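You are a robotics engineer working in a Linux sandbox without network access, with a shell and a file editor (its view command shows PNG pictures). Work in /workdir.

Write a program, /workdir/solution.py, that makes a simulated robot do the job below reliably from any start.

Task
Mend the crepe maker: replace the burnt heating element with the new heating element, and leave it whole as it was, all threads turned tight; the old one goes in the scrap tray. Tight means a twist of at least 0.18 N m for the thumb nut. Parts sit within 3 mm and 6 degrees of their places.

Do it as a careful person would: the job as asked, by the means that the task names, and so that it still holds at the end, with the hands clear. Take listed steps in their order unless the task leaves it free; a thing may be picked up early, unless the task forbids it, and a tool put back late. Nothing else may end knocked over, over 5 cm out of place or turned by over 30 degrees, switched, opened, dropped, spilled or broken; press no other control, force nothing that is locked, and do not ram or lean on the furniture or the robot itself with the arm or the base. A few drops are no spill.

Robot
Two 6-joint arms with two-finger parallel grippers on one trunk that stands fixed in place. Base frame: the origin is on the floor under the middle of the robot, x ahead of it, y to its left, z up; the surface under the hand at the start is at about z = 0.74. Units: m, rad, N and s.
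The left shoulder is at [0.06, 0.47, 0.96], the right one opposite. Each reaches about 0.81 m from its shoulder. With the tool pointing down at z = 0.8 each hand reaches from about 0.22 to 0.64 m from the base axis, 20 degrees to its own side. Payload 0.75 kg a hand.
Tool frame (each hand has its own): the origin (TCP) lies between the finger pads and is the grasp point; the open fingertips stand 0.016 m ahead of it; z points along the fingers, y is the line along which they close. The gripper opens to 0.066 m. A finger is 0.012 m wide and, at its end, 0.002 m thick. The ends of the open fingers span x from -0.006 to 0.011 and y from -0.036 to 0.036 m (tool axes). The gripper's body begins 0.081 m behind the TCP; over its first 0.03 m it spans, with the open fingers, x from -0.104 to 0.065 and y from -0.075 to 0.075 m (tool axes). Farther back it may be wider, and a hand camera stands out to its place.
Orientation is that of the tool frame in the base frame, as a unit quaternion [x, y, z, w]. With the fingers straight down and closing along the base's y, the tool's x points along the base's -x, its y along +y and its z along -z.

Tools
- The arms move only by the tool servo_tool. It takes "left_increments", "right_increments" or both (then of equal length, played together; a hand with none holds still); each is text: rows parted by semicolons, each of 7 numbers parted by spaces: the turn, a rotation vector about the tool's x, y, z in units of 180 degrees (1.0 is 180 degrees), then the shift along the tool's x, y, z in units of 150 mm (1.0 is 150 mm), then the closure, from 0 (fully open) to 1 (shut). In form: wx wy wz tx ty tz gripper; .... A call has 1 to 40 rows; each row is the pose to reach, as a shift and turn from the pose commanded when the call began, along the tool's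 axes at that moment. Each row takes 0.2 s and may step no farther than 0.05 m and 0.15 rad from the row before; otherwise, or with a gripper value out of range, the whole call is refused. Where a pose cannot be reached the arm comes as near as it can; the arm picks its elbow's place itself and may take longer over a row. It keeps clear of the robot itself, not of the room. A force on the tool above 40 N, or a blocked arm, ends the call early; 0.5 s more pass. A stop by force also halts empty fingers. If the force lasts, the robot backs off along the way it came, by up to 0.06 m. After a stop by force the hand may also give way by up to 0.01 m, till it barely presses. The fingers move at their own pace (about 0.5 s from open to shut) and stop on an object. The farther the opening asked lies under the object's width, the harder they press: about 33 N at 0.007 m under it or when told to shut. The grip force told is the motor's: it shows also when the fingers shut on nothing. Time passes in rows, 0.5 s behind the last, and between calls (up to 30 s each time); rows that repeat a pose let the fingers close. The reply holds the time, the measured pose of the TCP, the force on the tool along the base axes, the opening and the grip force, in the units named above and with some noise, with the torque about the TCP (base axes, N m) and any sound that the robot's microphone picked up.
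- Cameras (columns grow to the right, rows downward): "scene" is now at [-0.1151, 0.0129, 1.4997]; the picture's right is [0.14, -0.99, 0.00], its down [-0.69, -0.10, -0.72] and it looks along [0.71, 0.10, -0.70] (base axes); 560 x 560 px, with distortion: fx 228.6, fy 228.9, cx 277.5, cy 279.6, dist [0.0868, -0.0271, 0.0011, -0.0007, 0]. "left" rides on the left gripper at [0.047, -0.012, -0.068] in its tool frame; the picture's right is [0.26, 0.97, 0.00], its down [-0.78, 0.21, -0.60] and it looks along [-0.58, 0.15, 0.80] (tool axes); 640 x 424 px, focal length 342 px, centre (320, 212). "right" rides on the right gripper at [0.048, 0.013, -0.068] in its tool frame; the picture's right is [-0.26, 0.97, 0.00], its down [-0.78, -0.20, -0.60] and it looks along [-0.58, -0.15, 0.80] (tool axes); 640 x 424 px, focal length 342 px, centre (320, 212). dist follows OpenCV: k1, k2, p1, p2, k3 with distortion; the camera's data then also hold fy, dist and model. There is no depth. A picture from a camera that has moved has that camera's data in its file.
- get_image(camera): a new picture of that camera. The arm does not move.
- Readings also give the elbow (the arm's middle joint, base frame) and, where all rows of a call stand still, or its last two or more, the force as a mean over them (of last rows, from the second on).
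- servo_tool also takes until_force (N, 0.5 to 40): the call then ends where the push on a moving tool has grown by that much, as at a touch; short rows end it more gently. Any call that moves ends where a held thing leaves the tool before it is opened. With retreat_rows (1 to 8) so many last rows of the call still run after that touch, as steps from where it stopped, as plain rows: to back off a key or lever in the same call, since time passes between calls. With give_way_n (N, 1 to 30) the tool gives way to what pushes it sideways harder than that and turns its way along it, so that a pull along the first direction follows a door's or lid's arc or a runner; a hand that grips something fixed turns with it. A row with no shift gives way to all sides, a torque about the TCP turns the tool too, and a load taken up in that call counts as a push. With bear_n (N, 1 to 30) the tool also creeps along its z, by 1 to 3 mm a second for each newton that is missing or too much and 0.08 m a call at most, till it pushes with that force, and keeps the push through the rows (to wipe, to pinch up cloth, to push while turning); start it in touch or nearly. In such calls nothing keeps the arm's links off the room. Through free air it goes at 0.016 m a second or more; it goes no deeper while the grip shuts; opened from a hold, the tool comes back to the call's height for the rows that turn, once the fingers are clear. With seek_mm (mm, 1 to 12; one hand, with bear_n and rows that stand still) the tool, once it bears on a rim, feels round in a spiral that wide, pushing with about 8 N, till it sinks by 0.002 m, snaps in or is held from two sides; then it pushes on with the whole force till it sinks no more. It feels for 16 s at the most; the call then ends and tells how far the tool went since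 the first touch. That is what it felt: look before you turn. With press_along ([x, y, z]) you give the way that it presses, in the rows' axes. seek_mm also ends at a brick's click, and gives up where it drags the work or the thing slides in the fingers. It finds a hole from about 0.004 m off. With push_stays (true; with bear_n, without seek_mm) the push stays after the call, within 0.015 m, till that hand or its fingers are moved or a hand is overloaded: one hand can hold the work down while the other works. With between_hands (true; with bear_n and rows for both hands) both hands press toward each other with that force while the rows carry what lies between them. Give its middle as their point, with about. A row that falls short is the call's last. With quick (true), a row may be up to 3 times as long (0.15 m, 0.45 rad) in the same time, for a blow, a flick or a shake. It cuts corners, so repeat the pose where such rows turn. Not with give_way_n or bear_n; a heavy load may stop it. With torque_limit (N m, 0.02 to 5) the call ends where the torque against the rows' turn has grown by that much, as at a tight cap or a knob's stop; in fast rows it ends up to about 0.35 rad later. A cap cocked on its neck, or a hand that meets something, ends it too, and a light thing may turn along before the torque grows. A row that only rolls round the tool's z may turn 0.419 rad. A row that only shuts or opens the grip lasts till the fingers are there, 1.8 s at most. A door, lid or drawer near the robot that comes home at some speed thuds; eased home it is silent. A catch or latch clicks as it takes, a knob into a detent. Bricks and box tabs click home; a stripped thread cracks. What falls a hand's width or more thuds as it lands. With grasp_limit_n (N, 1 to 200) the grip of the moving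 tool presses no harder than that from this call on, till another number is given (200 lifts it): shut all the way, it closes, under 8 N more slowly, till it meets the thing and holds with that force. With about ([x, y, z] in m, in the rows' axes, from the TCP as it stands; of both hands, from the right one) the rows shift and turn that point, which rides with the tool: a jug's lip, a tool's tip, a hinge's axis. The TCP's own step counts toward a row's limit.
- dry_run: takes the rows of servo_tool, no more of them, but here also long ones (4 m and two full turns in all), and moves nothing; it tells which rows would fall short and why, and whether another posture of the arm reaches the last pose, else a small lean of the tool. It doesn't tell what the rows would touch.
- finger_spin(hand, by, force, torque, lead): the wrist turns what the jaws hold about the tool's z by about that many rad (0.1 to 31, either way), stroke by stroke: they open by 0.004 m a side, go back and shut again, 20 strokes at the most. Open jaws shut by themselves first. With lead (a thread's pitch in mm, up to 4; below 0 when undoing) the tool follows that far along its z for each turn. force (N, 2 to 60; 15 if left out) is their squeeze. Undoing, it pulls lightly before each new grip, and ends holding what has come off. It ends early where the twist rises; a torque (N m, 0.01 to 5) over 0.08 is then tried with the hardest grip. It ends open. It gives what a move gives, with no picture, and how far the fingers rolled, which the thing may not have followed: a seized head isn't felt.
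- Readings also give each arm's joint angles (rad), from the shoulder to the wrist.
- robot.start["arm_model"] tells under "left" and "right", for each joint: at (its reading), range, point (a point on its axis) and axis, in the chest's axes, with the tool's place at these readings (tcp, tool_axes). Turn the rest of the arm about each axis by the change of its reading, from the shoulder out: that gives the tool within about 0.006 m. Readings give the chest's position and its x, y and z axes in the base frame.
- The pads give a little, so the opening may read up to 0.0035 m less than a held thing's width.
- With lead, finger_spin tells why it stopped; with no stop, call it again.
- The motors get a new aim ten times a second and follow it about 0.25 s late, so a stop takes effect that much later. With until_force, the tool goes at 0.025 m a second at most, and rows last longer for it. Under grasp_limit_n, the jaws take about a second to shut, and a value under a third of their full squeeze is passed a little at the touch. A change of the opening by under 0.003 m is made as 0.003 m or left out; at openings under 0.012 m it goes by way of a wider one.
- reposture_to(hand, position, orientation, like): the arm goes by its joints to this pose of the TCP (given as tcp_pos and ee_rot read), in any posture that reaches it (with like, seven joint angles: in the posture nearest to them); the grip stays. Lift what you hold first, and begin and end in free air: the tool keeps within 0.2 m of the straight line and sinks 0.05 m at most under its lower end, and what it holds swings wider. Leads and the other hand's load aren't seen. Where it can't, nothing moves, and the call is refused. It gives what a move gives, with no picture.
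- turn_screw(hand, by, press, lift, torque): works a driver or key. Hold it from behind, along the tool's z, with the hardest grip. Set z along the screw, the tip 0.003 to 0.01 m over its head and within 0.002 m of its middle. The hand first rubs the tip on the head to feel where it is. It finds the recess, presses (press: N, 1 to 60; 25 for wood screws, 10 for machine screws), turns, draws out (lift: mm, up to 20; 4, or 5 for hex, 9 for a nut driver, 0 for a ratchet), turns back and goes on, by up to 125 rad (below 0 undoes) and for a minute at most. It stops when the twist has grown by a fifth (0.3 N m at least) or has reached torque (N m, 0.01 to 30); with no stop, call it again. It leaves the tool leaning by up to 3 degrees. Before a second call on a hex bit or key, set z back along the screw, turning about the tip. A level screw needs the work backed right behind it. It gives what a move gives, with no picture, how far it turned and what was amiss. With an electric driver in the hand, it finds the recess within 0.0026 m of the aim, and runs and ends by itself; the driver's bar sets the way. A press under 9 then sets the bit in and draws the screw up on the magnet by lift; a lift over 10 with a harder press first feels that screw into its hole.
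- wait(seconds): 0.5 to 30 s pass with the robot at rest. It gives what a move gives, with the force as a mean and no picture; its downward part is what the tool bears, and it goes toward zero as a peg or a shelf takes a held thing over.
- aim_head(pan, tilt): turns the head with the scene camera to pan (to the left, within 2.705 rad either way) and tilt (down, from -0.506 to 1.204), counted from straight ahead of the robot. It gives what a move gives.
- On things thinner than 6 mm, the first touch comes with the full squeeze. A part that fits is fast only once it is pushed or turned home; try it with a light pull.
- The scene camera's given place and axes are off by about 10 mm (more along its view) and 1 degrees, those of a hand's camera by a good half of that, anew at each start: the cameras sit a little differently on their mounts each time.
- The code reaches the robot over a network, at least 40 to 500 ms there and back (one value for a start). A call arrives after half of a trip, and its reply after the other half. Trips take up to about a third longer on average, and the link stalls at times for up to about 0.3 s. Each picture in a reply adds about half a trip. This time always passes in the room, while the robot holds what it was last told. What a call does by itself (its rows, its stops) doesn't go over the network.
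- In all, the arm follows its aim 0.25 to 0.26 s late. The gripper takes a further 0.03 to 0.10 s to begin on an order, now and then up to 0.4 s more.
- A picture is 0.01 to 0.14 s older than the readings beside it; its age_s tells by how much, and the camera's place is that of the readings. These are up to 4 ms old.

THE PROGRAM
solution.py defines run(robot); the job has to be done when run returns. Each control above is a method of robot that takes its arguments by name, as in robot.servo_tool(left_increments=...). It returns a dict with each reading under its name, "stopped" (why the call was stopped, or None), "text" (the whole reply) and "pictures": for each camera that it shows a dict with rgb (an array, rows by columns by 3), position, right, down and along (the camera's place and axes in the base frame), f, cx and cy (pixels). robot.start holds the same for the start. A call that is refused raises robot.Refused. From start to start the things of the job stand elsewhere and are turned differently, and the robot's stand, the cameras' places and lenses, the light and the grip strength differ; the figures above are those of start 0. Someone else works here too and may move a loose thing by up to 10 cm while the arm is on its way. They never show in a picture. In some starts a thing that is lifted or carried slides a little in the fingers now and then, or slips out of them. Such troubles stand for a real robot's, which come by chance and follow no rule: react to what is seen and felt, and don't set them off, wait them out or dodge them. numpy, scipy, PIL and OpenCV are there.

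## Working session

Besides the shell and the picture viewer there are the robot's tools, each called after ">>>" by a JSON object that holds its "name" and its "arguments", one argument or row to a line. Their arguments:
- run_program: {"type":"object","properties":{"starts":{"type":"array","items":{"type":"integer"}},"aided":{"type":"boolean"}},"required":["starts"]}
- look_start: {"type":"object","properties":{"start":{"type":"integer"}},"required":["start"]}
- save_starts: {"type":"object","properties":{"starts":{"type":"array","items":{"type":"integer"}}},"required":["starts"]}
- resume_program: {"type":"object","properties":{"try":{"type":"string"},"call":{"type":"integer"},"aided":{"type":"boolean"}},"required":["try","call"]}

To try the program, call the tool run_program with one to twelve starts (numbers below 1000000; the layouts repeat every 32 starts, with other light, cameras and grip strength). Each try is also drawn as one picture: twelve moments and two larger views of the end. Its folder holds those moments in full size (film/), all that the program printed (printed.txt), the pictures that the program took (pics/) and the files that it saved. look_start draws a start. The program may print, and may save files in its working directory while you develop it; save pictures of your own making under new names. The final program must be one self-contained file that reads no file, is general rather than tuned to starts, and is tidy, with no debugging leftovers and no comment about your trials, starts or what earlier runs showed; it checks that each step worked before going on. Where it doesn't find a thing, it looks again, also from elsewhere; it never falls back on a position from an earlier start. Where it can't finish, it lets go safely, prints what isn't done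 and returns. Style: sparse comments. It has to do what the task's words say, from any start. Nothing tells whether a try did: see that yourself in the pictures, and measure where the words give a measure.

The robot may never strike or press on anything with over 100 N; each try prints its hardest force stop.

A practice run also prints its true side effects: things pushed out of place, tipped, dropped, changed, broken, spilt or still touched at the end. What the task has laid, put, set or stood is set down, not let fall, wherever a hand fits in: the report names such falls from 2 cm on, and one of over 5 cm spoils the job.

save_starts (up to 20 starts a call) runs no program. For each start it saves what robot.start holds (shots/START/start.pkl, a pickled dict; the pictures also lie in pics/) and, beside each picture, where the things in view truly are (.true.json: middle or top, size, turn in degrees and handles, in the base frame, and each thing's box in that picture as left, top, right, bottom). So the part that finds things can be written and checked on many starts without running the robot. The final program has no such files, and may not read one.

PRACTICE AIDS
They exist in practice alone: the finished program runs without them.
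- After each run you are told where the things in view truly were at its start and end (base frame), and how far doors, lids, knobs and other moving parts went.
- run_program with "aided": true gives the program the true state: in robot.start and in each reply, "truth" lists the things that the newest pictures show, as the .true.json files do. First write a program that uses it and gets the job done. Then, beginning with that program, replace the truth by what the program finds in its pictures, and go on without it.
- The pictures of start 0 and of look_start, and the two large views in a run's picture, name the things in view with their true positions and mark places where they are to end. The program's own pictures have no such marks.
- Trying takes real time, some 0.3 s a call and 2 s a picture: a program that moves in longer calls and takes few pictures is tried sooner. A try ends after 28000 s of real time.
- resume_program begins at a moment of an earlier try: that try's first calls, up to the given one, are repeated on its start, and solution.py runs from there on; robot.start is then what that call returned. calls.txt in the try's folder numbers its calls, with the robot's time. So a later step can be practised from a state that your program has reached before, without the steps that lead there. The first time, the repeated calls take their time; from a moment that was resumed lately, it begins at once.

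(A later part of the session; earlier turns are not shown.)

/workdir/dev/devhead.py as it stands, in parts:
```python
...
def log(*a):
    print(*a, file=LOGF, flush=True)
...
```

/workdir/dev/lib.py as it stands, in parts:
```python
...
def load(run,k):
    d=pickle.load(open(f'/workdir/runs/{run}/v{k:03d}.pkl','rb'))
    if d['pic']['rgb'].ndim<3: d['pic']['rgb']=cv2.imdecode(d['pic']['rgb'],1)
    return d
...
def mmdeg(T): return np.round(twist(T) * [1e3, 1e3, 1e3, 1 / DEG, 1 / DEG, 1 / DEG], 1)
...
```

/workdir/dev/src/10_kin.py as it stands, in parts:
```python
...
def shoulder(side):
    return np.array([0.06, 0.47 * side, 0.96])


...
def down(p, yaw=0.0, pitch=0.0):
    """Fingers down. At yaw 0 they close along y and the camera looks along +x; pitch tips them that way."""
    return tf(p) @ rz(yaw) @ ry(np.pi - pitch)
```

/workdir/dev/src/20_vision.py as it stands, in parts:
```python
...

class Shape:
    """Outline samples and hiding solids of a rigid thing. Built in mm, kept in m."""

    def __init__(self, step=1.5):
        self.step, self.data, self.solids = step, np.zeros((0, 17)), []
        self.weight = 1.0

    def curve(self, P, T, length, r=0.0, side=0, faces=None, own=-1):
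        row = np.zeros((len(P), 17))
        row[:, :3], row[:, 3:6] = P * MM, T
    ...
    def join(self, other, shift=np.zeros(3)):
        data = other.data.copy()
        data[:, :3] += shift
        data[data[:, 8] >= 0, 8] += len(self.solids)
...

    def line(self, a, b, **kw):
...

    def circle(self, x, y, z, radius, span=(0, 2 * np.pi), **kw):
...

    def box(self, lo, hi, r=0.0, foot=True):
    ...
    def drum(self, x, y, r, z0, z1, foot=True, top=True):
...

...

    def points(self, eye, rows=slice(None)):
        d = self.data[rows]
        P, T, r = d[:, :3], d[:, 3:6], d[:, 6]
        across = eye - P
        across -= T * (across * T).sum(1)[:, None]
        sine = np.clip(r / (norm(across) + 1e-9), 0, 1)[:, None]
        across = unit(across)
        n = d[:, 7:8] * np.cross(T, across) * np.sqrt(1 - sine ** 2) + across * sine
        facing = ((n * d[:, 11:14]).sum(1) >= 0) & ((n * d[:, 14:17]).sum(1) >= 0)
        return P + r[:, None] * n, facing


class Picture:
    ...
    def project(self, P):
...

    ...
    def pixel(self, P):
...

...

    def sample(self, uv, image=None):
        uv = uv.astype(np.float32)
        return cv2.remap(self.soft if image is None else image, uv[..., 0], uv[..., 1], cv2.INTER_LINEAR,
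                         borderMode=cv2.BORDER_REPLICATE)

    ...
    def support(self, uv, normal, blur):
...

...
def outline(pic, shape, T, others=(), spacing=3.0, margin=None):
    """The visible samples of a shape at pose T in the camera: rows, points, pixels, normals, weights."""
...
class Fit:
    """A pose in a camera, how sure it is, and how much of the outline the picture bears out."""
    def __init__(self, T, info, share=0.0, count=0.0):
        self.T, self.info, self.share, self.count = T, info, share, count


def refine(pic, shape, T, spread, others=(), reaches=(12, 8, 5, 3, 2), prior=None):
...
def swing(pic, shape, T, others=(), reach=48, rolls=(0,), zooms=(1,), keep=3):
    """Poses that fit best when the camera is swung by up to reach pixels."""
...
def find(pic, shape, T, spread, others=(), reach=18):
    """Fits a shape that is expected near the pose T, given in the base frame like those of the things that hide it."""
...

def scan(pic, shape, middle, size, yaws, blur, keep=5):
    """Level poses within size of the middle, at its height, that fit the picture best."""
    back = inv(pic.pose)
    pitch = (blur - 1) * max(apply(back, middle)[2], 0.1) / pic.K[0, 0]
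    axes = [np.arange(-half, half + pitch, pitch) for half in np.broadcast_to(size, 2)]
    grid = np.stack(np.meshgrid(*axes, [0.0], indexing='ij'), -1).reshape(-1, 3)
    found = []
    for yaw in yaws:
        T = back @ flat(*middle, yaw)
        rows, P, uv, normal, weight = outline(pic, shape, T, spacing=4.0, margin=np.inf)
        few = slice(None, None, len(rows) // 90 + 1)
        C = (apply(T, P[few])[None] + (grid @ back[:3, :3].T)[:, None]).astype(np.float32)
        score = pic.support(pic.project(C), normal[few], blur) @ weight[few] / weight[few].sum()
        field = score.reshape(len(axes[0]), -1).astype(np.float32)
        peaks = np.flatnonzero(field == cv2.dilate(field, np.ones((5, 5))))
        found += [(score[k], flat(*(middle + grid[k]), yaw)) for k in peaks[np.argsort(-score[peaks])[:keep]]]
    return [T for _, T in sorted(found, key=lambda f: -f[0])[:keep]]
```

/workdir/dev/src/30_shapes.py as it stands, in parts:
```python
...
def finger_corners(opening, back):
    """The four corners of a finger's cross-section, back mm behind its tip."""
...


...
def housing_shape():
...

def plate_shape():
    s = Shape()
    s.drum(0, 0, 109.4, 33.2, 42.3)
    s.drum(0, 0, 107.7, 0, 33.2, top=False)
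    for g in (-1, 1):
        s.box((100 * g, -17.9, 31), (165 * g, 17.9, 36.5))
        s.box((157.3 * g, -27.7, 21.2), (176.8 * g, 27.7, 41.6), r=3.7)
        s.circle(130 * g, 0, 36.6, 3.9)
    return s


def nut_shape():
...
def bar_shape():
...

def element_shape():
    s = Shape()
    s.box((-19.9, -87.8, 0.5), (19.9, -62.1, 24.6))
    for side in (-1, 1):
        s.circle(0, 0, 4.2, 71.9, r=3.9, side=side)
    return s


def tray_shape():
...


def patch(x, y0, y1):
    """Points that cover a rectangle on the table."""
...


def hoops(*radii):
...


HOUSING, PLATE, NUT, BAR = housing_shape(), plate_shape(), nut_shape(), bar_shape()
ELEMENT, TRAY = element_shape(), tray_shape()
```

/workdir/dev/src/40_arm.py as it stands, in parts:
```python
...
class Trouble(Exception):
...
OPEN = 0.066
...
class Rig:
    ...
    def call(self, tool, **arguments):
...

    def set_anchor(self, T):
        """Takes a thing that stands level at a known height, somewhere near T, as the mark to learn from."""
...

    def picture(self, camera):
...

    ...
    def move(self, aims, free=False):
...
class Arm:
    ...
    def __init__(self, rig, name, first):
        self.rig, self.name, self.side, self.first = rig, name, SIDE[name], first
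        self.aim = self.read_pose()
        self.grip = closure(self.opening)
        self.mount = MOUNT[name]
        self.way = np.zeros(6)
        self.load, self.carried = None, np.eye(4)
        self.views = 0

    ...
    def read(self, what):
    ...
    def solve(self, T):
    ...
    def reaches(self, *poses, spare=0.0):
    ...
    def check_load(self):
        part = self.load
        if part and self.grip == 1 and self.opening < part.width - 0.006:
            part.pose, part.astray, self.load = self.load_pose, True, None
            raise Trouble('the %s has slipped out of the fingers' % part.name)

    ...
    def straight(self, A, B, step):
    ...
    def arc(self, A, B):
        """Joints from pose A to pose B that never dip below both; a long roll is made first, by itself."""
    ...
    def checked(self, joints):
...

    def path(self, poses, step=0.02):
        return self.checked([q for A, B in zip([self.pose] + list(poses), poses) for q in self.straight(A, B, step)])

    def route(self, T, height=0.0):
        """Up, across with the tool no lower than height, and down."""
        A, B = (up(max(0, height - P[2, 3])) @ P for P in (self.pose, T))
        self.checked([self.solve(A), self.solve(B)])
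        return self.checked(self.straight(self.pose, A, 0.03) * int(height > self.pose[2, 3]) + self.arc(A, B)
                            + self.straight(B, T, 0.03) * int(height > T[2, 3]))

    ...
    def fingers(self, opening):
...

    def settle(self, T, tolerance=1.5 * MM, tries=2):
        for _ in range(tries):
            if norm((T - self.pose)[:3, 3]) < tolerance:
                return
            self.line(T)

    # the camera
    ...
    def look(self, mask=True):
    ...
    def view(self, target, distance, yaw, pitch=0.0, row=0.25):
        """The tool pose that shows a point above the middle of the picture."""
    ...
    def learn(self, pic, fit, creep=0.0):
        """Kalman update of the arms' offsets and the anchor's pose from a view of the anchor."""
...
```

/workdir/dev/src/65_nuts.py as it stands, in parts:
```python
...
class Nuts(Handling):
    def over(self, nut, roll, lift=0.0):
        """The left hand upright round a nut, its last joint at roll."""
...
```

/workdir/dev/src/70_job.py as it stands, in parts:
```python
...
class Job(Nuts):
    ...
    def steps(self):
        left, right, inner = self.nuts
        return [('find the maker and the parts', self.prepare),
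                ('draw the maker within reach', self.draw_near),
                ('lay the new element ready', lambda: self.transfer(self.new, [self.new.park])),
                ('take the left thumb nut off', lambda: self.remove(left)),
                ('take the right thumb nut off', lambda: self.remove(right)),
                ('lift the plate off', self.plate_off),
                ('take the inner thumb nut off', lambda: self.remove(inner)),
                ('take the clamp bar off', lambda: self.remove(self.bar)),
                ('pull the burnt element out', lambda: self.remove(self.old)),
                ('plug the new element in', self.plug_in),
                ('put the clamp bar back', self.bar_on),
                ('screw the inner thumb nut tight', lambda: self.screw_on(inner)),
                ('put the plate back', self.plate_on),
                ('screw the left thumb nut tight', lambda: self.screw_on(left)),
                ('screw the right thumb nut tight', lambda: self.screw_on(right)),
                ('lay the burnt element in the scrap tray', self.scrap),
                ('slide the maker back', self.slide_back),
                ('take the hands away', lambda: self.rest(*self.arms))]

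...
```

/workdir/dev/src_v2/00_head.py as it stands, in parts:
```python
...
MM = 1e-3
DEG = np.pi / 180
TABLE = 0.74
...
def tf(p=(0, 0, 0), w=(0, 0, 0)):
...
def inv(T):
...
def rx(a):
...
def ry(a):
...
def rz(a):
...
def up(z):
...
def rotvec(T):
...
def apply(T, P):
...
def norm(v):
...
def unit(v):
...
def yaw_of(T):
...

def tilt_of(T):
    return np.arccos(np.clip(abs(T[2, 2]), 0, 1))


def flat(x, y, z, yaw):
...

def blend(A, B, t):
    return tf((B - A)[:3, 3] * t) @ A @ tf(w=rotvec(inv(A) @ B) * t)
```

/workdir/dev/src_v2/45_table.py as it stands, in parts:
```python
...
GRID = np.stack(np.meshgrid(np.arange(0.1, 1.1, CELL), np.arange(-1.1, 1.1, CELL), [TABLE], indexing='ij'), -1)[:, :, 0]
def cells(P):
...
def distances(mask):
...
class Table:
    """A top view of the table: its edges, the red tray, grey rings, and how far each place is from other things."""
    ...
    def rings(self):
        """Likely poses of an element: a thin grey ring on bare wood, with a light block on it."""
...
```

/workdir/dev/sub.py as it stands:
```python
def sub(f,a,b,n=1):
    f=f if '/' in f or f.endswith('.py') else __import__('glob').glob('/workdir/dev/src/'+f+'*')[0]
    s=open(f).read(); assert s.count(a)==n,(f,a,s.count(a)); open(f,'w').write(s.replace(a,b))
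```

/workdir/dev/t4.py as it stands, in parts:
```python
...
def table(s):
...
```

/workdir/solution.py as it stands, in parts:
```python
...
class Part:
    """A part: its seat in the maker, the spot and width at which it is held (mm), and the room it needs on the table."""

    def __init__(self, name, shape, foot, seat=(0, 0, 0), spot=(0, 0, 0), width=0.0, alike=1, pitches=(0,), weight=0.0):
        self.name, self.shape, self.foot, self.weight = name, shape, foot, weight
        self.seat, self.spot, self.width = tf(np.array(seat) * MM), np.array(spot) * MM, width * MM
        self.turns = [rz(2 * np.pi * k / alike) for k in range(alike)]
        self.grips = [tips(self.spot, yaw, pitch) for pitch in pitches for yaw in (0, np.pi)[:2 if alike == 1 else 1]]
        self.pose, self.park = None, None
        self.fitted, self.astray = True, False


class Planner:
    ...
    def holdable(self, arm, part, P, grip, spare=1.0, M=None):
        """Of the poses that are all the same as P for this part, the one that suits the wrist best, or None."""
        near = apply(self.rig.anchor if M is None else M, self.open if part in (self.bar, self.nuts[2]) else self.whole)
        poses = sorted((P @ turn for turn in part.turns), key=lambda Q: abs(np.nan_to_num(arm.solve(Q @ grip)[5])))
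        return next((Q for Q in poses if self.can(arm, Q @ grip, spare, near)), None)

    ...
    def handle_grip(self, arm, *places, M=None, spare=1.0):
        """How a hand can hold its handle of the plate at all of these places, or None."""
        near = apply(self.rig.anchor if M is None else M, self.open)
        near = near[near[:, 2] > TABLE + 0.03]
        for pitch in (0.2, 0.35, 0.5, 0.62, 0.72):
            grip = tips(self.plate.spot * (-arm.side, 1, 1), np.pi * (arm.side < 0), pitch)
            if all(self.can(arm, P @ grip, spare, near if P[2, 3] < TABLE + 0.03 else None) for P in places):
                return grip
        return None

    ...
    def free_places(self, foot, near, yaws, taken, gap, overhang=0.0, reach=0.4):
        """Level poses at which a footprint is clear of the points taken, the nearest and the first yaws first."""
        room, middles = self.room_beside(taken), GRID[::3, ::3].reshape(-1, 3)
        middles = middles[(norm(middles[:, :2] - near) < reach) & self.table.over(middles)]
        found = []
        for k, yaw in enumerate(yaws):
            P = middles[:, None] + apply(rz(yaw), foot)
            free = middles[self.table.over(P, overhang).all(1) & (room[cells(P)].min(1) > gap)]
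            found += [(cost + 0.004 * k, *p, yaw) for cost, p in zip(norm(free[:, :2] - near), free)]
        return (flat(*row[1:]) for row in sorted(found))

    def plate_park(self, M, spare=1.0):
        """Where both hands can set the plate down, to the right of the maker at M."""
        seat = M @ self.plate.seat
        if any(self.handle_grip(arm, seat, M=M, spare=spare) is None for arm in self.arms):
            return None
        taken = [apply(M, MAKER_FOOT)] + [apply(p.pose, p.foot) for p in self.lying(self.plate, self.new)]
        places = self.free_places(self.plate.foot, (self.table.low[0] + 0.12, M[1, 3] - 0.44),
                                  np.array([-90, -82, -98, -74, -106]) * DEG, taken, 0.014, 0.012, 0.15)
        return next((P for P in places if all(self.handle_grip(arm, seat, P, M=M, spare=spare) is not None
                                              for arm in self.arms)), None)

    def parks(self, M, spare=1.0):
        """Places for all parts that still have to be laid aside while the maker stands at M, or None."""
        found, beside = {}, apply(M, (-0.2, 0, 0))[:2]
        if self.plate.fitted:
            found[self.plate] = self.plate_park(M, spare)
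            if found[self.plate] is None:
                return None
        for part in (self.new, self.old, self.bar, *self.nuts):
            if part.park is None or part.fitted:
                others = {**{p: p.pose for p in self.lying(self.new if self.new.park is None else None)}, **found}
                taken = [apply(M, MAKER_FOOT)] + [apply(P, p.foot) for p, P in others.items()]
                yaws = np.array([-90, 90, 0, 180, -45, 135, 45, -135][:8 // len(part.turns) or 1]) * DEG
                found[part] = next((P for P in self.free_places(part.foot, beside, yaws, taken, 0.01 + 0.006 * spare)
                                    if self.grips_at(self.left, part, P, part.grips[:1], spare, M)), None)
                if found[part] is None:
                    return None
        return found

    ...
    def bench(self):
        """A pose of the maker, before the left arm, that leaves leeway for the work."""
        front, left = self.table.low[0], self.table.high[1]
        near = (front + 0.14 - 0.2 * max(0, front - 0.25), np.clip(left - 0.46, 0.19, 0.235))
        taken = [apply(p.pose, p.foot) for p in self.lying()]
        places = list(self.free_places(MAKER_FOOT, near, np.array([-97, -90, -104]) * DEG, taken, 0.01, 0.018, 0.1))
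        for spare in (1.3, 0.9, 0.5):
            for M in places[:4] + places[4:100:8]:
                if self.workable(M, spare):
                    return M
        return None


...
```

View /workdir/pics/a.png

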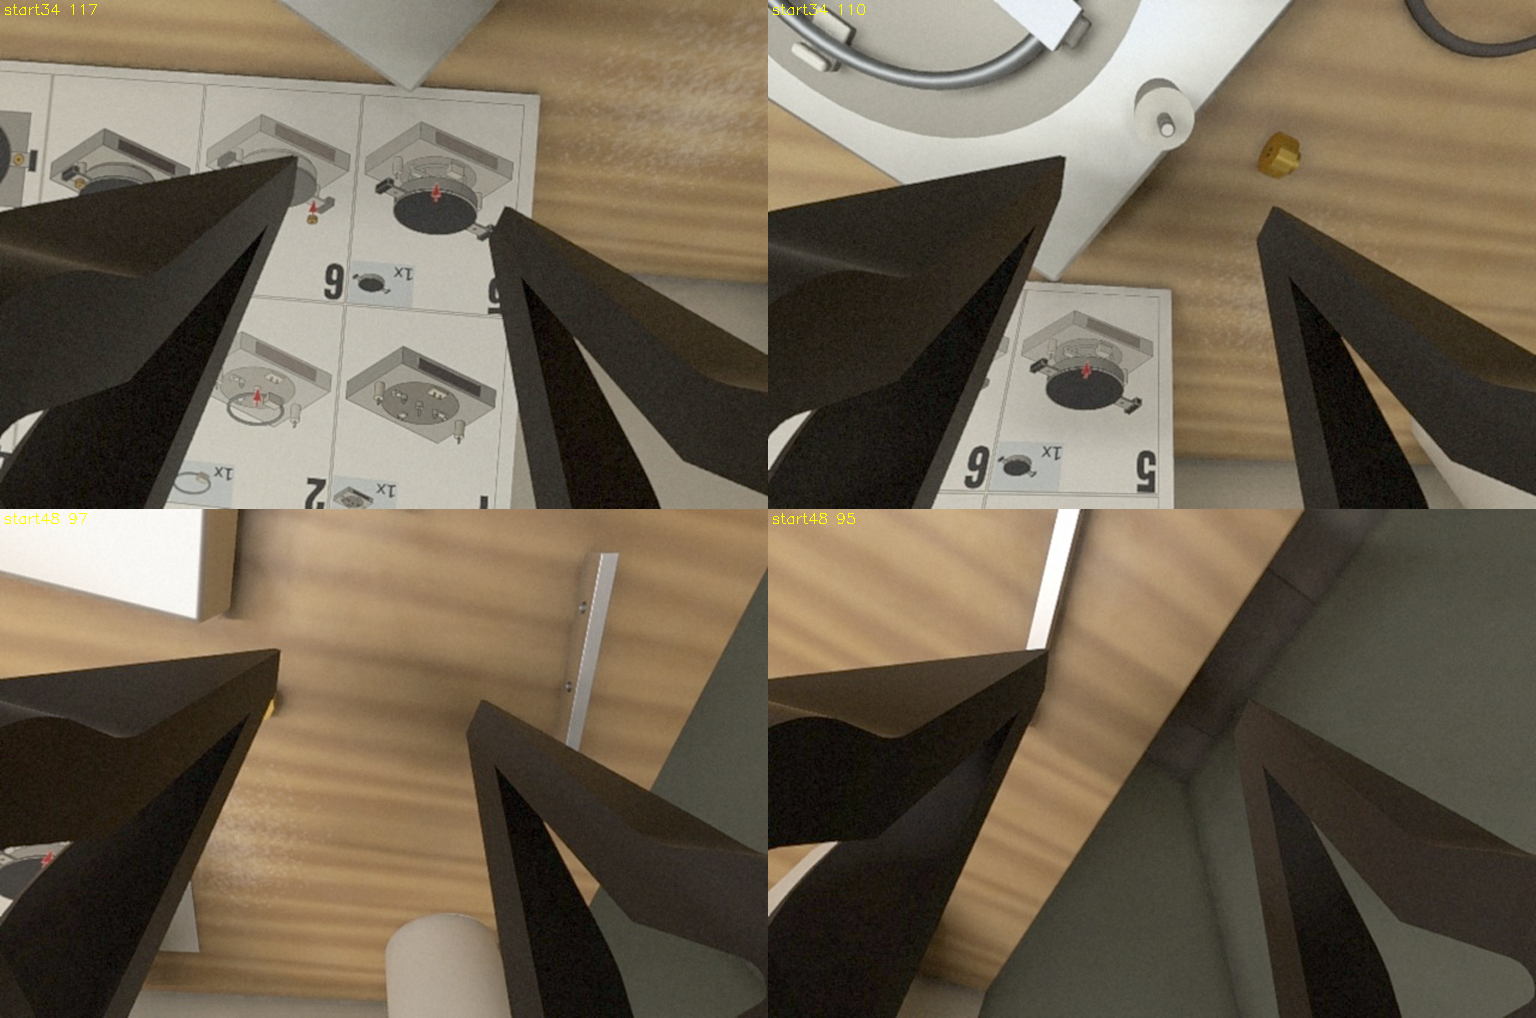

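```bash
cd /workdir/dev; cp -r src src_v3; cat > /tmp/e.py <<'E'
from sub import sub
import re
# poses
sub('00','''def tilt_of(T):
    return np.arccos(np.clip(abs(T[2, 2]), 0, 1))
''','''def tilt_of(T):
    return np.arccos(np.clip(T[2, 2], -1, 1))
''')
sub('00','''def blend(A, B, t):''','''def levelled(T, point):
    """The level pose that leaves a point of a thing where it is."""
    return flat(*apply(T, point), yaw_of(T)) @ tf(-point)


def blend(A, B, t):''')
# vision
sub('20','''    def points(self, eye, rows=slice(None)):
        d = self.data[rows]
''','''    def distance(self, P):
        """How far points lie outside the solids."""
        return np.min([np.maximum(a - P, P - b).max(1) if kind == 'box' else
                       np.max([norm(P[:, :2] - a[:2]) - b[0], a[2] - P[:, 2], P[:, 2] - b[2]], 0)
                       for kind, a, b in self.solids], 0)

    def cloud(self, T=np.eye(4)):
        return apply(T, self.data[::3, :3])

    def points(self, eye):
        d = self.data
''')
s=open('src/20_vision.py').read()
s=s[:s.index('def scan(')]+'''def scan(pic, shape, poses, size, blur, keep=6):
    """Those of the poses, each shifted level by up to size, that fit the picture best; four to a place at most."""
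    back = inv(pic.pose)
    pitch = (blur - 1) * max((back @ poses[0])[2, 3], 0.1) / pic.K[0, 0]
    axes = [np.arange(-half, half + pitch, pitch) for half in np.broadcast_to(size, 2)]
    grid = np.stack(np.meshgrid(*axes, [0.0], indexing='ij'), -1).reshape(-1, 3)
    found, best = [], []
    for pose in poses:
        rows, P, uv, normal, weight = outline(pic, shape, back @ pose, spacing=4.0, margin=np.inf)
        if len(rows) < 6:
            continue
        few = slice(None, None, len(rows) // 90 + 1)
        C = (apply(back @ pose, P[few])[None] + (grid @ back[:3, :3].T)[:, None]).astype(np.float32)
        score = pic.support(pic.project(C), normal[few], blur) @ weight[few] / weight[few].sum()
        field = score.reshape(len(axes[0]), -1).astype(np.float32)
        peaks = np.flatnonzero(field == cv2.dilate(field, np.ones((5, 5))))
        found += [(score[k], tf(grid[k]) @ pose) for k in peaks[np.argsort(-score[peaks])[:4]]]
    for _, T in sorted(found, key=lambda f: -f[0]):
        if len(best) < keep and sum(norm(pic.pixel(T[:3, 3]) - pic.pixel(B[:3, 3])) < 4 * blur for B in best) < 4:
            best.append(T)
    return best


def spin(pic, shape, core, T):
    """Fits the round core of a shape near T, and turns the shape about it to where it fits best."""
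    T = find(pic, core, T, LOOSE).T

    def score(turned):
        rows, P, uv, normal, weight = outline(pic, shape, turned, margin=np.inf)
        return pic.support(uv, normal, 7) @ weight / (weight.sum() + 1e-9)

    return pic.pose @ max((T @ rz(a) for a in np.arange(0, 360, 4) * DEG), key=score)


def in_view(pic, shape, T):
    """The share of a shape's outline, at the pose T in the camera, that lies in the usable part of the picture."""
    return outline(pic, shape, T)[4].sum() / (outline(pic, shape, T, margin=np.inf)[4].sum() + 1e-9)
'''
s=s.replace('''class Shape:
''','''# Doubts of a pose, along and about its axes.
TRACKED = np.array([4 * MM] * 3 + [1 * DEG] * 3)
ROUGH = np.array([15 * MM] * 3 + [4 * DEG] * 3)
FAR = np.array([20 * MM, 20 * MM, 8 * MM, 1 * DEG, 1 * DEG, 5 * DEG])
LYING = np.array([8 * MM, 8 * MM, 3 * MM, 0.7 * DEG, 0.7 * DEG, 5 * DEG])
HELD = np.array([3 * MM] * 3 + [4 * DEG] * 3)
LOOSE = np.array([10 * MM] * 3 + [12 * DEG] * 3)


class Shape:
''')
s=s.replace('''        self.T, self.info, self.share, self.count = T, info, share, count
''','''        self.T, self.info, self.share, self.count = T, info, share, count
        self.merit = count * (2 - 1 / max(share, 0.01))
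''')
s=s.replace('''    def sample(self, uv, image=None):''','''    def blank(self, shape, T):
        """Leaves out the edges of a thing that is known to be at the pose T."""
        for u, v in outline(self, shape, inv(self.pose) @ T, spacing=2.0)[2]:
            cv2.circle(self.free, (round(u), round(v)), 2, 0, -1)
        self.maps = {}

    def sample(self, uv, image=None):''')
open('src/20_vision.py','w').write(s)
# shapes
sub('30','''def element_shape():
    s = Shape()
    s.box((-19.9, -87.8, 0.5), (19.9, -62.1, 24.6))
    for side in (-1, 1):
        s.circle(0, 0, 4.2, 71.9, r=3.9, side=side)
    return s
''','''def ring_shape():
    s = Shape()
    for side in (-1, 1):
        s.circle(0, 0, 4.2, 71.9, r=3.9, side=side)
    return s


def element_shape():
    s = ring_shape()
    s.weight = 2.5
    s.box((-19.9, -87.8, 0.5), (19.9, -62.1, 24.6))
    return s
''')
sub('30','''def plate_shape():
    s = Shape()
    s.drum(0, 0, 109.4, 33.2, 42.3)
    s.drum(0, 0, 107.7, 0, 33.2, top=False)
    for g''','''def disc_shape():
    s = Shape()
    s.drum(0, 0, 109.4, 33.2, 42.3)
    s.drum(0, 0, 107.7, 0, 33.2, top=False)
    return s


def plate_shape():
    s = disc_shape()
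    for g''')
sub('30','''HOUSING, PLATE, NUT, BAR = housing_shape(), plate_shape(), nut_shape(), bar_shape()
ELEMENT, TRAY = element_shape(), tray_shape()
''','''def attitudes(yaws, pitches, rolls=(0,)):
    return [rz(yaw * DEG) @ ry(pitch * DEG) @ rx(roll * DEG) for roll in rolls for pitch in pitches for yaw in yaws]


HOUSING, PLATE, NUT, BAR = housing_shape(), plate_shape(), nut_shape(), bar_shape()
ELEMENT, TRAY = element_shape(), tray_shape()

# For finding a thing anew: its round core, its middle, and the ways in which it may have come to lie.
CORES = {ELEMENT: ring_shape(), PLATE: disc_shape()}
MIDDLES = {NUT: 12.2 * MM * Z, BAR: 5 * MM * Z, ELEMENT: 4.2 * MM * Z, PLATE: 33 * MM * Z, TRAY: 11 * MM * Z}
ATTITUDES = {NUT: attitudes([0], (0, 180)) + attitudes(range(0, 360, 30), (46, 90)),
             BAR: attitudes(range(0, 180, 8), (0, -22, 22, -45, 45), (0, 90)),
             ELEMENT: attitudes([0], [0]) + attitudes(range(0, 360, 45), (14, 28, 44)),
             PLATE: attitudes([0], [0]) + attitudes(range(0, 360, 45), (12, 24)),
             TRAY: attitudes(range(0, 90, 8), [0])}
''')
# arm
sub('40','''        self.load, self.carried = None, np.eye(4)
''','''        self.load, self.carried, self.span = None, np.eye(4), 0.0
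''')
sub('40','self.opening < part.width - 0.006','self.opening < self.span - 0.006')
sub('40','''    def path(self, poses, step=0.02):
        return self.checked([q for A, B in zip([self.pose] + list(poses), poses) for q in self.straight(A, B, step)])
''','''    def eased(self, joints):
        """Slows a fast path at its end, so that the arm does not run past it."""
        last = joints[-1] - ([self.q] + joints)[-2]
        fast = np.abs(last[:5]).max() > 0.028
        return self.checked(joints[:-1] + [joints[-1] - last * k for k in ((0.5, 0.17, 0) if fast else [0])])

    def path(self, poses, step=0.02):
        return self.eased([q for A, B in zip([self.pose] + list(poses), poses) for q in self.straight(A, B, step)])
''')
sub('40','''        return self.checked(self.straight(self.pose, A, 0.03) * int(height > self.pose[2, 3]) + self.arc(A, B)
                            + self.straight(B, T, 0.03) * int(height > T[2, 3]))''','''        return self.eased(self.straight(self.pose, A, 0.03) * int(height > self.pose[2, 3]) + self.arc(A, B)
                          + self.straight(B, T, 0.03) * int(height > T[2, 3]))''')
sub('40','''    def settle(self, T, tolerance=1.5 * MM, tries=2):
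        for _ in range(tries):
            if norm((T - self.pose)[:3, 3]) < tolerance:
                return
            self.line(T)
''','''    def settle(self, T, tolerance=1.8 * MM):
        for _ in range(2):
            miss = (self.pose - T)[:3, 3]
            if norm(miss) < tolerance:
                return
            if miss[2] > 4 * MM and self.read('force')[2] > 12:
                raise Trouble('the fingers have come down on something')
            self.line(T)

    def approach(self, T):
        """Lines up with the pose T and goes there along the fingers."""
        x, y, z = apply(inv(T), self.pose[:3, 3])
        self.line(*[T @ up(max(z, -0.025))] * int(np.hypot(x, y) > 4 * MM), T, step=0.012)
        self.settle(T)
''')
E
python3 - < /tmp/e.py; grep -n "tilt_of" src/*; grep -h -E "seated|\*\* tight" ../runs/015*/log.txt | cut -c1-120
```

```text
src/00_head.py:74:def tilt_of(T):
src/55_looking.py:38:            log('load %.2f %d' % (fit.share, fit.count), reach, mmdeg(inv(arm.carried) @ fit.T), 'tilt %.1f' % (tilt_of(pic.pose @ fit.T) / DEG))
src/60_handling.py:186:        if arm.load is part and tilt_of(inv(arm.load_pose) @ arm.pose) > 0.1:
src/60_handling.py:197:        if tilt_of(inv(arm.load_pose) @ arm.pose) > 0.1:
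src/60_handling.py:213:        return fit.share > 0.6 and norm(apply(P, part.spot) - part.spot) < 0.0025 and tilt_of(P) < 3 * DEG
src/70_job.py:75:        say('tow', g, '%.0f' % (tilt_of(grip) / DEG), np.round((way[-1] - arm.pose)[:3, 3] * 1e3), arm.read('force'))
** seated new element 0.90 [-0.1  0.2  0.9  0.6  0.2  0. ] [0.  0.  0.1]
** seated clamp bar 1.00 [-0.4 -0.1 -0.8 -0.  -0.4 -0.2] [-0.4 -0.1 -0.8]
** seated new element 0.92 [ 0.4 -0.2  0.4  1.1 -0.1 -0.2] [ 0.1 -0.4 -1. ]
** seated clamp bar 0.99 [-0.1  0.3 -1.2  0.  -0.8 -0.1] [-0.1  0.3 -1.2]
** tight inner thumb nut 8 0.47 0.08 0.3
** seated plate 0.91 [ 1.1  0.5 -0.2 -0.2 -0.  -0.2] [ 1.1 -0.  -0.2]
** seated plate 0.74 [-0.2 -0.4 -0.2 -0.2  0.2  0.2] [-0.1  0.3 -0.7]
** tight left thumb nut 7 0.38 0.08 -0.1
** tight right thumb nut 7 0.47 0.03 -0.3
** seated new element 0.93 [ 0.8  0.3 -0.4  0.6 -0.2  0.2] [ 1.   0.2 -1.2]
** seated clamp bar 1.00 [-0.1 -0.5 -1.1 -0.6 -1.  -0.3] [-0.2 -0.4 -1.1]
** tight inner thumb nut 7 0.45 0.06 -0.1
** seated plate 0.76 [ 1.1  0.1  0.  -0.2 -0.3 -0.2] [ 0.9 -0.4  1. ]
** seated plate 0.77 [-1.   0.3 -0.7  0.   0.   0.1] [-0.9  0.5 -0.8]
** tight left thumb nut 7 0.55 0.07 -0.8
** tight right thumb nut 8 0.46 0.11 -0.5
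** seated new element 0.91 [ 0.2 -0.  -0.   0.1 -0.2 -0.2] [-0.1 -0.1 -0.1]
** seated new element 0.85 [-0.1 -0.4  1.   0.5  0.4 -0.2] [-0.4 -0.5  0.4]
** seated clamp bar 1.00 [-1.4  0.3  0.7  0.1  0.3 -0. ] [-1.4  0.3  0.7]
** tight inner thumb nut 7 0.44 0.04 0.1
** seated new element 0.85 [ 0.5  0.   1.5  1.5 -0.  -0.3] [ 0.1 -0.2 -0.5]
** seated clamp bar 1.00 [-0.3  0.1 -0.2 -0.7 -0.4  0.3] [-0.4  0.1 -0.2]
** tight inner thumb nut 8 0.43 0.08 -0.4
** seated plate 0.83 [ 0.8  0.4 -0.2 -0.2 -0.   0. ] [ 0.8  0.6 -0.1]
** seated plate 0.78 [-2.5  0.7 -1.2  0.2  0.1  0. ] [-2.4  0.6 -1.4]
** plate not seated
** tight left thumb nut 7 0.41 0.07 -0.2
** tight right thumb nut 7 0.4 0.01 -0.5
```

```bash
cd /workdir/dev; cat > src/50_planner.py <<'E'


# ---------------------------------------------------------------- the parts, and where they can be held and laid

PAD = np.array([0.0026, 0, 0.016])
CLEAR = TABLE + 0.19
FINGER_ROOM = 0.018
HAND_BOXES = np.array([[(-104, -75, -160), (70, 75, -81)], [(-35, -60, -81), (75, 60, -45)]]) * MM
HAND_CORNERS = np.array([(x, y, hi[2]) for lo, hi in HAND_BOXES for x in (lo[0], hi[0]) for y in (lo[1], hi[1])])
HAND_RIM = np.array([(x, y, -0.09) for x in (-0.104, -0.02, 0.07) for y in (-0.075, 0, 0.075)])
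MAKER_FOOT = patch(147, -117, 117)


def tips(p, yaw=0.0, pitch=0.0):
    return down(p, yaw, pitch) @ tf(-PAD)


def raised(T):
    return up(max(0.0, CLEAR - T[2, 3])) @ T


def finger_points(opening):
    P = np.vstack([finger_corners(min(opening, OPEN), back) for back in range(0, 61, 15)]) * MM
    return np.vstack([P, P * (1, -1, 1)])


def bearing(arm, point):
    return np.arctan2(*(point - shoulder(arm.side))[1::-1])


class Part:
    """A part: its seat in the maker, the spot and width at which it is held (mm), and the room it needs on the table."""

    def __init__(self, name, shape, foot, seat=(0, 0, 0), spot=(0, 0, 0), width=0.0, alike=1, pitches=(), weight=0.0):
        self.name, self.shape, self.foot, self.weight, self.middle = name, shape, foot, weight, MIDDLES[shape]
        self.seat, self.spot, self.width = tf(np.array(seat) * MM), np.array(spot) * MM, width * MM
        self.turns = [rz(2 * np.pi * k / alike) for k in range(alike)]
        yaws = (0, np.pi) if alike == 1 else (0,)
        self.upright = [tips(self.spot, yaw) for yaw in yaws]
        self.grips = self.upright + [tips(np.maximum(self.spot, (-1, -1, 0.005)), yaw, p) for p in pitches for yaw in yaws]
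        self.pose, self.park = None, None
        self.fitted, self.astray = True, False

    @property
    def centre(self):
        return apply(self.pose, self.middle)

    def grounded(self, attitude):
        """The pose, relative to a place on the table, in which the part touches it in this attitude."""
        T = tf(w=rotvec(attitude)) @ tf(-self.middle)
        return up(-self.shape.cloud(T)[:, 2].min()) @ T


class Planner:
    def __init__(self, robot):
        self.rig = Rig(robot)
        self.arms = self.left, self.right = self.rig.left, self.rig.right
        self.plate = Part('plate', PLATE, np.vstack([hoops(20, 50, 80, 109), patch(177, -35, 35)]), (0, 0, 72.5),
                          (167, 0, 29.5), 55.4, weight=5.2)
        self.nuts = [Part(name + ' thumb nut', NUT, hoops(14, 32), (x, 0, z), (0, 0, 10), 27, 12, (0.3, 0.6, -0.3))
                     for name, x, z in (('left', -130, 109), ('right', 130, 109), ('inner', 0, 84.4))]
        self.bar = Part('clamp bar', BAR, np.vstack([patch(80, -10, 10), patch(15, -28, 28)]), (0, 0, 74.4), (0, 0, 3),
                        20, pitches=(0.3, -0.3, 0.6))
        self.old, self.new = (Part(name + ' element', ELEMENT, np.vstack([hoops(74), patch(20, -105, -47)]), (0, 0, 66),
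                                   (0, -75, 11), 25.7, pitches=(0.2, 0.35, 0.5, 0.6, 0.7, -0.3, -0.6))
                              for name in ('burnt', 'new'))
        self.tray = Part('scrap tray', TRAY, patch(110, -108, 108), alike=4)
        self.new.fitted = self.tray.fitted = False
        self.parts = [self.plate, self.new, self.old, self.bar, *self.nuts, self.tray]
        self.table, self.home, self.makers = None, None, {}

    def seat(self, part):
        return self.rig.anchor @ part.seat

    def maker(self, parts=None):
        """The shape of the housing with these parts, or with those that are fitted now."""
        parts = tuple(p for p in self.parts if p.fitted) if parts is None else tuple(parts)
        if parts not in self.makers:
            self.makers[parts] = Shape().join(HOUSING)
            for part in parts:
                self.makers[parts].join(part.shape, part.seat[:3, 3])
        return self.makers[parts]

    def lying(self, *besides):
        return [p for p in self.parts if not p.fitted and p.pose is not None and p not in besides
                and all(arm.load is not p for arm in self.arms)]

    def things(self, *besides):
        """The shapes and poses of the maker and of the parts that lie about."""
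        return [(self.maker(), self.rig.anchor)] + [(p.shape, p.pose) for p in self.lying(self.tray, *besides)]

    def footprints(self, *besides):
        return [apply(self.rig.anchor, MAKER_FOOT)] + [apply(p.pose, p.foot) for p in self.lying(*besides)]

    def can(self, arm, T, spare=1.0, things=(), opening=OPEN):
        """Whether a hand can come down to T, clear of the table, of what stands on it and of these things."""
        if not arm.reaches(T, raised(T), (T + raised(T)) / 2, spare=spare):
            return False
        fingers = finger_points(opening)
        if apply(T, np.vstack([fingers, HAND_CORNERS]))[:, 2].min() < TABLE + 0.5 * MM:
            return False
        if self.table.room[cells(apply(T, HAND_RIM))].min() < 0.012 * spare:
            return False
        for shape, P in things:
            if np.any(shape.distance(apply(inv(P) @ T, fingers)) < spare * (0.005 - 0.15 * fingers[:, 2])):
                return False
            Q = shape.cloud(inv(T) @ P)
            if any(((Q > lo - 0.012 * spare) & (Q < hi + 0.012 * spare)).all(1).any() for lo, hi in HAND_BOXES):
                return False
        return True

    def holdable(self, arm, part, P, grip, spare=1.0, M=None):
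        """Of the poses that are all the same as P for this part, the one that suits the wrist best, or None."""
        cover = [] if part in (self.bar, self.nuts[2]) else [self.plate, *self.nuts[:2]]
        things = self.things(part) if M is None else [(self.maker(cover), M)]
        poses = sorted((P @ turn for turn in part.turns), key=lambda Q: abs(np.nan_to_num(arm.solve(Q @ grip)[5])))
        return next((Q for Q in poses if self.can(arm, Q @ grip, spare, things, part.width + FINGER_ROOM)), None)

    def grips_at(self, arm, part, P, grips=None, spare=1.0, M=None):
        return [G for G in (part.grips if grips is None else grips) if self.holdable(arm, part, P, G, spare, M) is not None]

    def handle_grip(self, arm, *places, M=None, spare=1.0):
        """How a hand can hold its handle of the plate at all of these places, or None."""
        things = [(HOUSING, self.rig.anchor if M is None else M)]
        for pitch in (0.2, 0.35, 0.5, 0.62, 0.72):
            grip = tips(self.plate.spot * (-arm.side, 1, 1), np.pi * (arm.side < 0), pitch)
            if all(self.can(arm, P @ grip, spare, things) for P in places):
                return grip
        return None

    def room_beside(self, taken):
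        mask = np.zeros(GRID.shape[:2], bool)
        mask[cells(np.vstack(taken))] = True
        return np.minimum(distances(mask), self.table.room)

    def free_places(self, foot, near, yaws, taken, gap, overhang=0.0, reach=0.4):
        """Level poses at which a footprint is clear of the points taken, the nearest and the first yaws first."""
        room, middles = self.room_beside(taken), GRID[::3, ::3].reshape(-1, 3)
        middles = middles[(norm(middles[:, :2] - near) < reach) & self.table.over(middles)]
        found = []
        for k, yaw in enumerate(yaws):
            P = middles[:, None] + apply(rz(yaw), foot)
            free = middles[self.table.over(P, overhang).all(1) & (room[cells(P)].min(1) > gap)]
            found += [(cost + 0.004 * k, *p, yaw) for cost, p in zip(norm(free[:, :2] - near), free)]
        return (flat(*row[1:]) for row in sorted(found))

    def plate_park(self, M, spare=1.0):
        """Where both hands can set the plate down, to the right of the maker at M."""
        seat = M @ self.plate.seat
        if any(self.handle_grip(arm, seat, M=M, spare=spare) is None for arm in self.arms):
            return None
        taken = [apply(M, MAKER_FOOT)] + [apply(p.pose, p.foot) for p in self.lying(self.plate, self.new)]
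        places = self.free_places(self.plate.foot, (self.table.low[0] + 0.12, M[1, 3] - 0.44),
                                  np.array([-90, -82, -98, -74, -106]) * DEG, taken, 0.014, 0.012, 0.15)
        return next((P for P in places if all(self.handle_grip(arm, seat, P, M=M, spare=spare) is not None
                                              for arm in self.arms)), None)

    def parks(self, M, spare=1.0):
        """Places for all parts that still have to be laid aside while the maker stands at M, or None."""
        found, beside = {}, apply(M, (-0.2, 0, 0))[:2]
        if self.plate.fitted:
            found[self.plate] = self.plate_park(M, spare)
            if found[self.plate] is None:
                return None
        for part in (self.new, self.old, self.bar, *self.nuts):
            if part.park is None or part.fitted:
                others = {**{p: p.pose for p in self.lying(self.new if self.new.park is None else None)}, **found}
                taken = [apply(M, MAKER_FOOT)] + [apply(P, p.foot) for p, P in others.items()]
                yaws = np.array([-90, 90, 0, 180, -45, 135, 45, -135][:8 // len(part.turns) or 1]) * DEG
                places = self.free_places(part.foot, beside, yaws, taken, 0.01 + 0.006 * spare,
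                                          -0.03 * spare * (part.shape is NUT))
                found[part] = next((P for P in places if self.grips_at(self.left, part, P, part.grips[:1], spare, M)), None)
                if found[part] is None:
                    return None
        return found

    def workable(self, M, spare):
        nuts = [tips((M @ nut.seat)[:3, 3], yaw_of(M)) for nut in self.nuts]
        return all(self.can(self.left, T, spare) for T in nuts) and self.parks(M, spare) is not None

    def bench(self):
        """A pose of the maker, before the left arm, that leaves leeway for the work."""
        front, left = self.table.low[0], self.table.high[1]
        near = (front + 0.14 - 0.2 * max(0, front - 0.25), np.clip(left - 0.46, 0.19, 0.235))
        yaws = np.array([-97, -90, -104]) * DEG
        places = list(self.free_places(MAKER_FOOT, near, yaws, self.footprints()[1:], 0.01, 0.018, 0.1))
        for spare in (1.3, 0.9, 0.5):
            for M in places[:4] + places[4:100:8]:
                if self.workable(M, spare):
                    return M
        return None
E
cat > src/55_looking.py <<'E'


# ---------------------------------------------------------------- looking

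HEAD_POSES = [(0.0, 0.8), (0.3, 0.9), (-0.3, 0.9)]


class Looking(Planner):
    maker_missed = False

    def rest(self, *arms):
        """Takes hands out of the way and out of the scene camera's view."""
        poses = {arm: down((0.2, 0.7 * arm.side, 0.99), 0.5 * arm.side) for arm in arms}
        routes = {arm: arm.route(T, CLEAR) for arm, T in poses.items() if norm((T - arm.pose)[:3, 3]) > 0.05}
        if routes:
            self.rig.move(routes, free=True)

    def alone(self, arm):
        self.rest(*(other for other in self.arms if other is not arm))

    def face(self, arm, target, distance, turn=0.0, low=False):
        """Points the camera of an empty hand at a target, if the arm can: from above, or from low down and aslant."""
        pitches = (0.2, 0, 0.4) * low + (-0.15, 0, 0.2, 0.4, 0.6, 0.8)
        views = [arm.view(target, distance, bearing(arm, target) + t, p) for t in (turn, turn / 2, 0) for p in pitches]
        for T in [T for T in views if low and self.can(arm, T, 1.5, self.things())] + [raised(T) for T in views]:
            if self.can(arm, T, 0.7):
                self.alone(arm)
                arm.grip = 0.0
                arm.swing(T, CLEAR)
                return True
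        return False

    def see_load(self, arm, pic):
        for spread, reach in ((HELD, 18), (4 * HELD, 60)):
            fit = find(pic, arm.load.shape, arm.load_pose, spread, reach=reach)
            log('load %.2f %d' % (fit.share, fit.count), reach, mmdeg(inv(arm.carried) @ fit.T), 'tilt %.1f' % (tilt_of(pic.pose @ fit.T) / DEG))
            if fit.share > (0.56 if arm.load is self.plate else 0.65):
                arm.carried = fit.T
                return True
        return False

    def see(self, arm, need=False, moved=False):
        """Looks with a hand's camera, and notes where its load is and, if it shows, the maker."""
        pic, M = arm.look(), self.rig.anchor
        load_seen = not arm.load or self.see_load(arm, pic)
        hiding = [(arm.load.shape, arm.load_pose)] if arm.load else []
        tries = [(ROUGH, 84)] if moved or arm.views < 2 else [(TRACKED, 12), (ROUGH, 60)][:1 + need]
        for spread, reach in tries:
            fit = find(pic, self.maker(), M, spread, hiding, reach)
            pic.maker_seen = fit.share > 0.66 and fit.count > (120 if reach > 20 else 70)
            if pic.maker_seen:
                if moved:
                    self.rig.set_anchor(M)
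                arm.learn(pic, fit, 0.3 * MM if reach != 60 else 10 * MM)
                break
        log('maker %.2f %d' % (fit.share, fit.count), reach, mmdeg(inv(M) @ self.rig.anchor), mmdeg(inv(self.rig.anchor) @ pic.pose @ fit.T))
        if need and not (pic.maker_seen and load_seen):
            self.maker_missed = load_seen
            raise Trouble('the %s is not where it was expected' % ('maker' if load_seen else arm.load.name))
        return pic

    def match(self, pic, part, guess, spread, reach=18, hiding=()):
        """Fits a part near a guess: level if that will do, else at any tilt."""
        fit = Fit(guess, None)
        if tilt_of(guess) < 0.3:
            fit = find(pic, part.shape, levelled(guess, part.middle), spread, hiding, reach)
        if fit.share < 0.85 and not part.fitted and part is not self.tray:
            tilted = find(pic, part.shape, guess, LOOSE, hiding, reach)
            fit = tilted if tilted.count > 1.12 * fit.count else fit
        return fit

    def is_twin(self, part, P):
        """Whether a part of the same shape is known to be at P."""
        poses = [self.seat(p) if p.fitted else p.pose for p in self.parts if p is not part and p.shape is part.shape]
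        return any(Q is not None and norm(apply(P - Q, part.middle)) < 0.016 for Q in poses)

    def spot(self, arm, pic, part, spread=LYING, reach=18, guess=None):
        """Finds a part near where it is thought to be."""
        guess = part.pose if guess is None else guess
        fit = self.match(pic, part, guess, spread, reach)
        P = pic.pose @ fit.T
        log('spot', part.name, '%.2f %d' % (fit.share, fit.count), mmdeg(inv(guess) @ P))
        if fit.share < (0.68 if tilt_of(guess) < 0.3 else 0.6) or fit.count < 30 or self.is_twin(part, P):
            return False
        points = part.shape.cloud()
        nearest = points[norm(apply(P, points) - arm.pose[:3, 3]).argmin()]
        part.pose, part.astray = levelled(P, nearest) if part.fitted or tilt_of(P) < 3 * DEG else P, False
        return True

    def lose(self, part, where):
        part.fitted, part.astray = False, True
        raise Trouble('the %s is not %s' % (part.name, where))

    # the scene camera

    def scene(self, attempt=0):
        self.rest(*self.arms)
        if attempt:
            pan, tilt = HEAD_POSES[attempt - 1]
            self.rig.call('aim_head', pan=pan, tilt=tilt)
        return self.rig.picture('scene')

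    def find_maker(self):
        """Finds the maker with the scene camera, and then from near by. It has its socket toward the robot."""
        poses = [tf((0.55, 0, TABLE)) @ A for A in attitudes(range(-175, 0, 7), [0])]
        for attempt in range(len(HEAD_POSES) + 1):
            pic, shape = self.scene(attempt), self.maker()
            guesses = scan(pic, shape, poses, (0.25, 0.6), 5)
            fit = max((find(pic, shape, T, FAR) for T in guesses), key=lambda f: f.share * f.count)
            log('scene maker %.2f %d' % (fit.share, fit.count), mmdeg(pic.pose @ fit.T))
            if fit.share < 0.55:
                continue
            self.rig.set_anchor(pic.pose @ fit.T)
            self.table = self.read_table(pic)
            seen = [self.face(self.left, apply(self.rig.anchor, (x, 0, 0.1)), distance, turn)
                    and self.see(self.left, moved=x == 0).maker_seen
                    for x, distance, turn in ((0, 0.33, 0), (0.02, 0.26, -0.9), (-0.1, 0.2, 1.0))]
            if sum(seen) >= 2:
                self.table, self.maker_missed = self.read_table(pic), False
                return
        raise Trouble('the maker cannot be found')

    def read_table(self, pic):
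        """Sets the scene camera's aim right by the maker, and maps the table."""
        M, shape, middle = self.rig.anchor, self.maker(), (0, 0, 0.07)
        fit = find(pic, shape, M, FAR)
        log('table: maker %.2f %d' % (fit.share, fit.count), mmdeg(inv(M) @ pic.pose @ fit.T))
        if fit.share > 0.55:
            pic.pose = pic.pose @ tf(w=np.cross(unit(apply(fit.T, middle)), unit(apply(inv(pic.pose) @ M, middle))))
        return Table(pic, [shape.cloud(M)] + [PLATE.cloud(p.pose) for p in self.lying() if p is self.plate], M)

    def suggested(self, part):
        """Where the last scene picture shows something like the part."""
        twins = [p.pose for p in self.lying(part) if p.shape is part.shape]
        poses = self.table.rings() if part.shape is ELEMENT else [self.table.tray] if part is self.tray else []
        return [P for P in poses if P is not None and all(norm((P - Q)[:2, 3]) > 0.05 for Q in twins)]

    def survey(self, *parts):
        for attempt in range(len(HEAD_POSES) + 1):
            if attempt or not parts:
                self.table = self.read_table(self.scene(max(0, attempt - 1)))
            if all(self.suggested(part) for part in parts):
                for part in parts:
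                    part.pose, part.astray = self.suggested(part)[0], True
                log('table', self.table.low, self.table.high, [mmdeg(part.pose) for part in parts])
                return
        raise Trouble('the %s cannot be found' % ' or the '.join(part.name for part in parts))

    # finding a part that has gone astray

    def recognise(self, pic, part, near, size):
        """The pose of a part that rests, in any attitude and on anything, within size of a point; or None."""
        shape, core, things = part.shape, CORES.get(part.shape, part.shape), self.things(part)
        for other, P in things:
            pic.blank(other, P)
        heights = [0] if part is self.tray else np.arange(0, 0.135, 0.03 if core is shape else 0.016)
        poses = [tf((*near[:2], TABLE + part.middle[2] + h)) @ A @ tf(-part.middle) for h in heights for A in ATTITUDES[shape]]
        poses = [P for P in poses if core.cloud(P)[:, 2].min() > TABLE - 0.012]
        guesses = scan(pic, core, poses, size, 5 if shape is NUT else 9, keep=12)
        fits = [self.match(pic, part, P if core is shape else spin(pic, shape, core, P), LYING * (1, 1, 4, 2, 2, 2), 18, things)
                for P in guesses]
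        for fit in sorted(fits, key=lambda f: -f.merit):
            P = pic.pose @ fit.T
            gaps = [shape.cloud(P)[:, 2].min() - TABLE] + [other.distance(shape.cloud(inv(T) @ P)).min() for other, T in things]
            shown = in_view(pic, shape, fit.T)
            log('seek', part.name, '%.2f %d shown %.2f gap %.1f' % (fit.share, fit.count, shown, min(gaps) * 1e3), np.round(apply(P, part.middle) * 1e3), 'tilt %.0f' % (tilt_of(P) / DEG))
            if (fit.share > 0.62 and fit.count > 25 and abs(min(gaps)) < 0.012 and not self.is_twin(part, P)
                    and shown > (0.35 if part in (self.plate, self.tray) else 0.6)):
                return P
        return None

    def guesses(self, part):
        """Where it was, where the scene camera suggests, and round about."""
        middle = np.r_[part.centre[:2], TABLE]
        yield middle
        if part.shape is ELEMENT or part is self.tray:
            self.survey()
            yield from (P[:3, 3] for P in self.suggested(part))
        for radius, count in ((0.09, 4), (0.2, 7), (0.34, 10)):
            for angle in (np.arange(count) + 0.5) * 2 * np.pi / count:
                yield middle + radius * rz(angle)[:3, 0]

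    def search(self, part):
        """Looks for a part with the hand cameras, and makes sure of it from another side."""
        far = 0.34 if part in (self.plate, self.tray) else 0.28
        near = 0.16 if part.shape is NUT else far - 0.03
        for point in self.guesses(part):
            arms = sorted(self.arms, key=lambda arm: norm(point - shoulder(arm.side)))
            aim = np.minimum(point, (self.table.low[0] + 0.36, 1, 1))
            arm = self.table.over(point, 0.03) and next((arm for arm in arms if self.face(arm, aim, far)), None)
            P = self.recognise(self.see(arm), part, point, 0.13) if arm else None
            for turn in () if P is None else (0.9, -0.9):
                centre = apply(P, part.middle)
                if part is self.tray:
                    Q = P
                elif self.face(arm, centre, near, turn, low=part.shape is NUT):
                    Q = self.recognise(self.see(arm), part, centre, 0.035)
                else:
                    break
                if Q is not None and norm(apply(Q, part.middle) - centre) < 0.03:
                    flipped = part is self.bar and Q[2, 2] > 0.7 and Q[:3, 0] @ part.pose[:3, 0] < 0
                    Q = levelled(Q, part.middle) if tilt_of(Q) < 3 * DEG else Q
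                    part.pose, part.astray = Q @ rz(np.pi * flipped), False
                    log('found', part.name, mmdeg(part.pose))
                    return
        raise Trouble('the %s cannot be found' % part.name)
E
```

```text
(no output)
```

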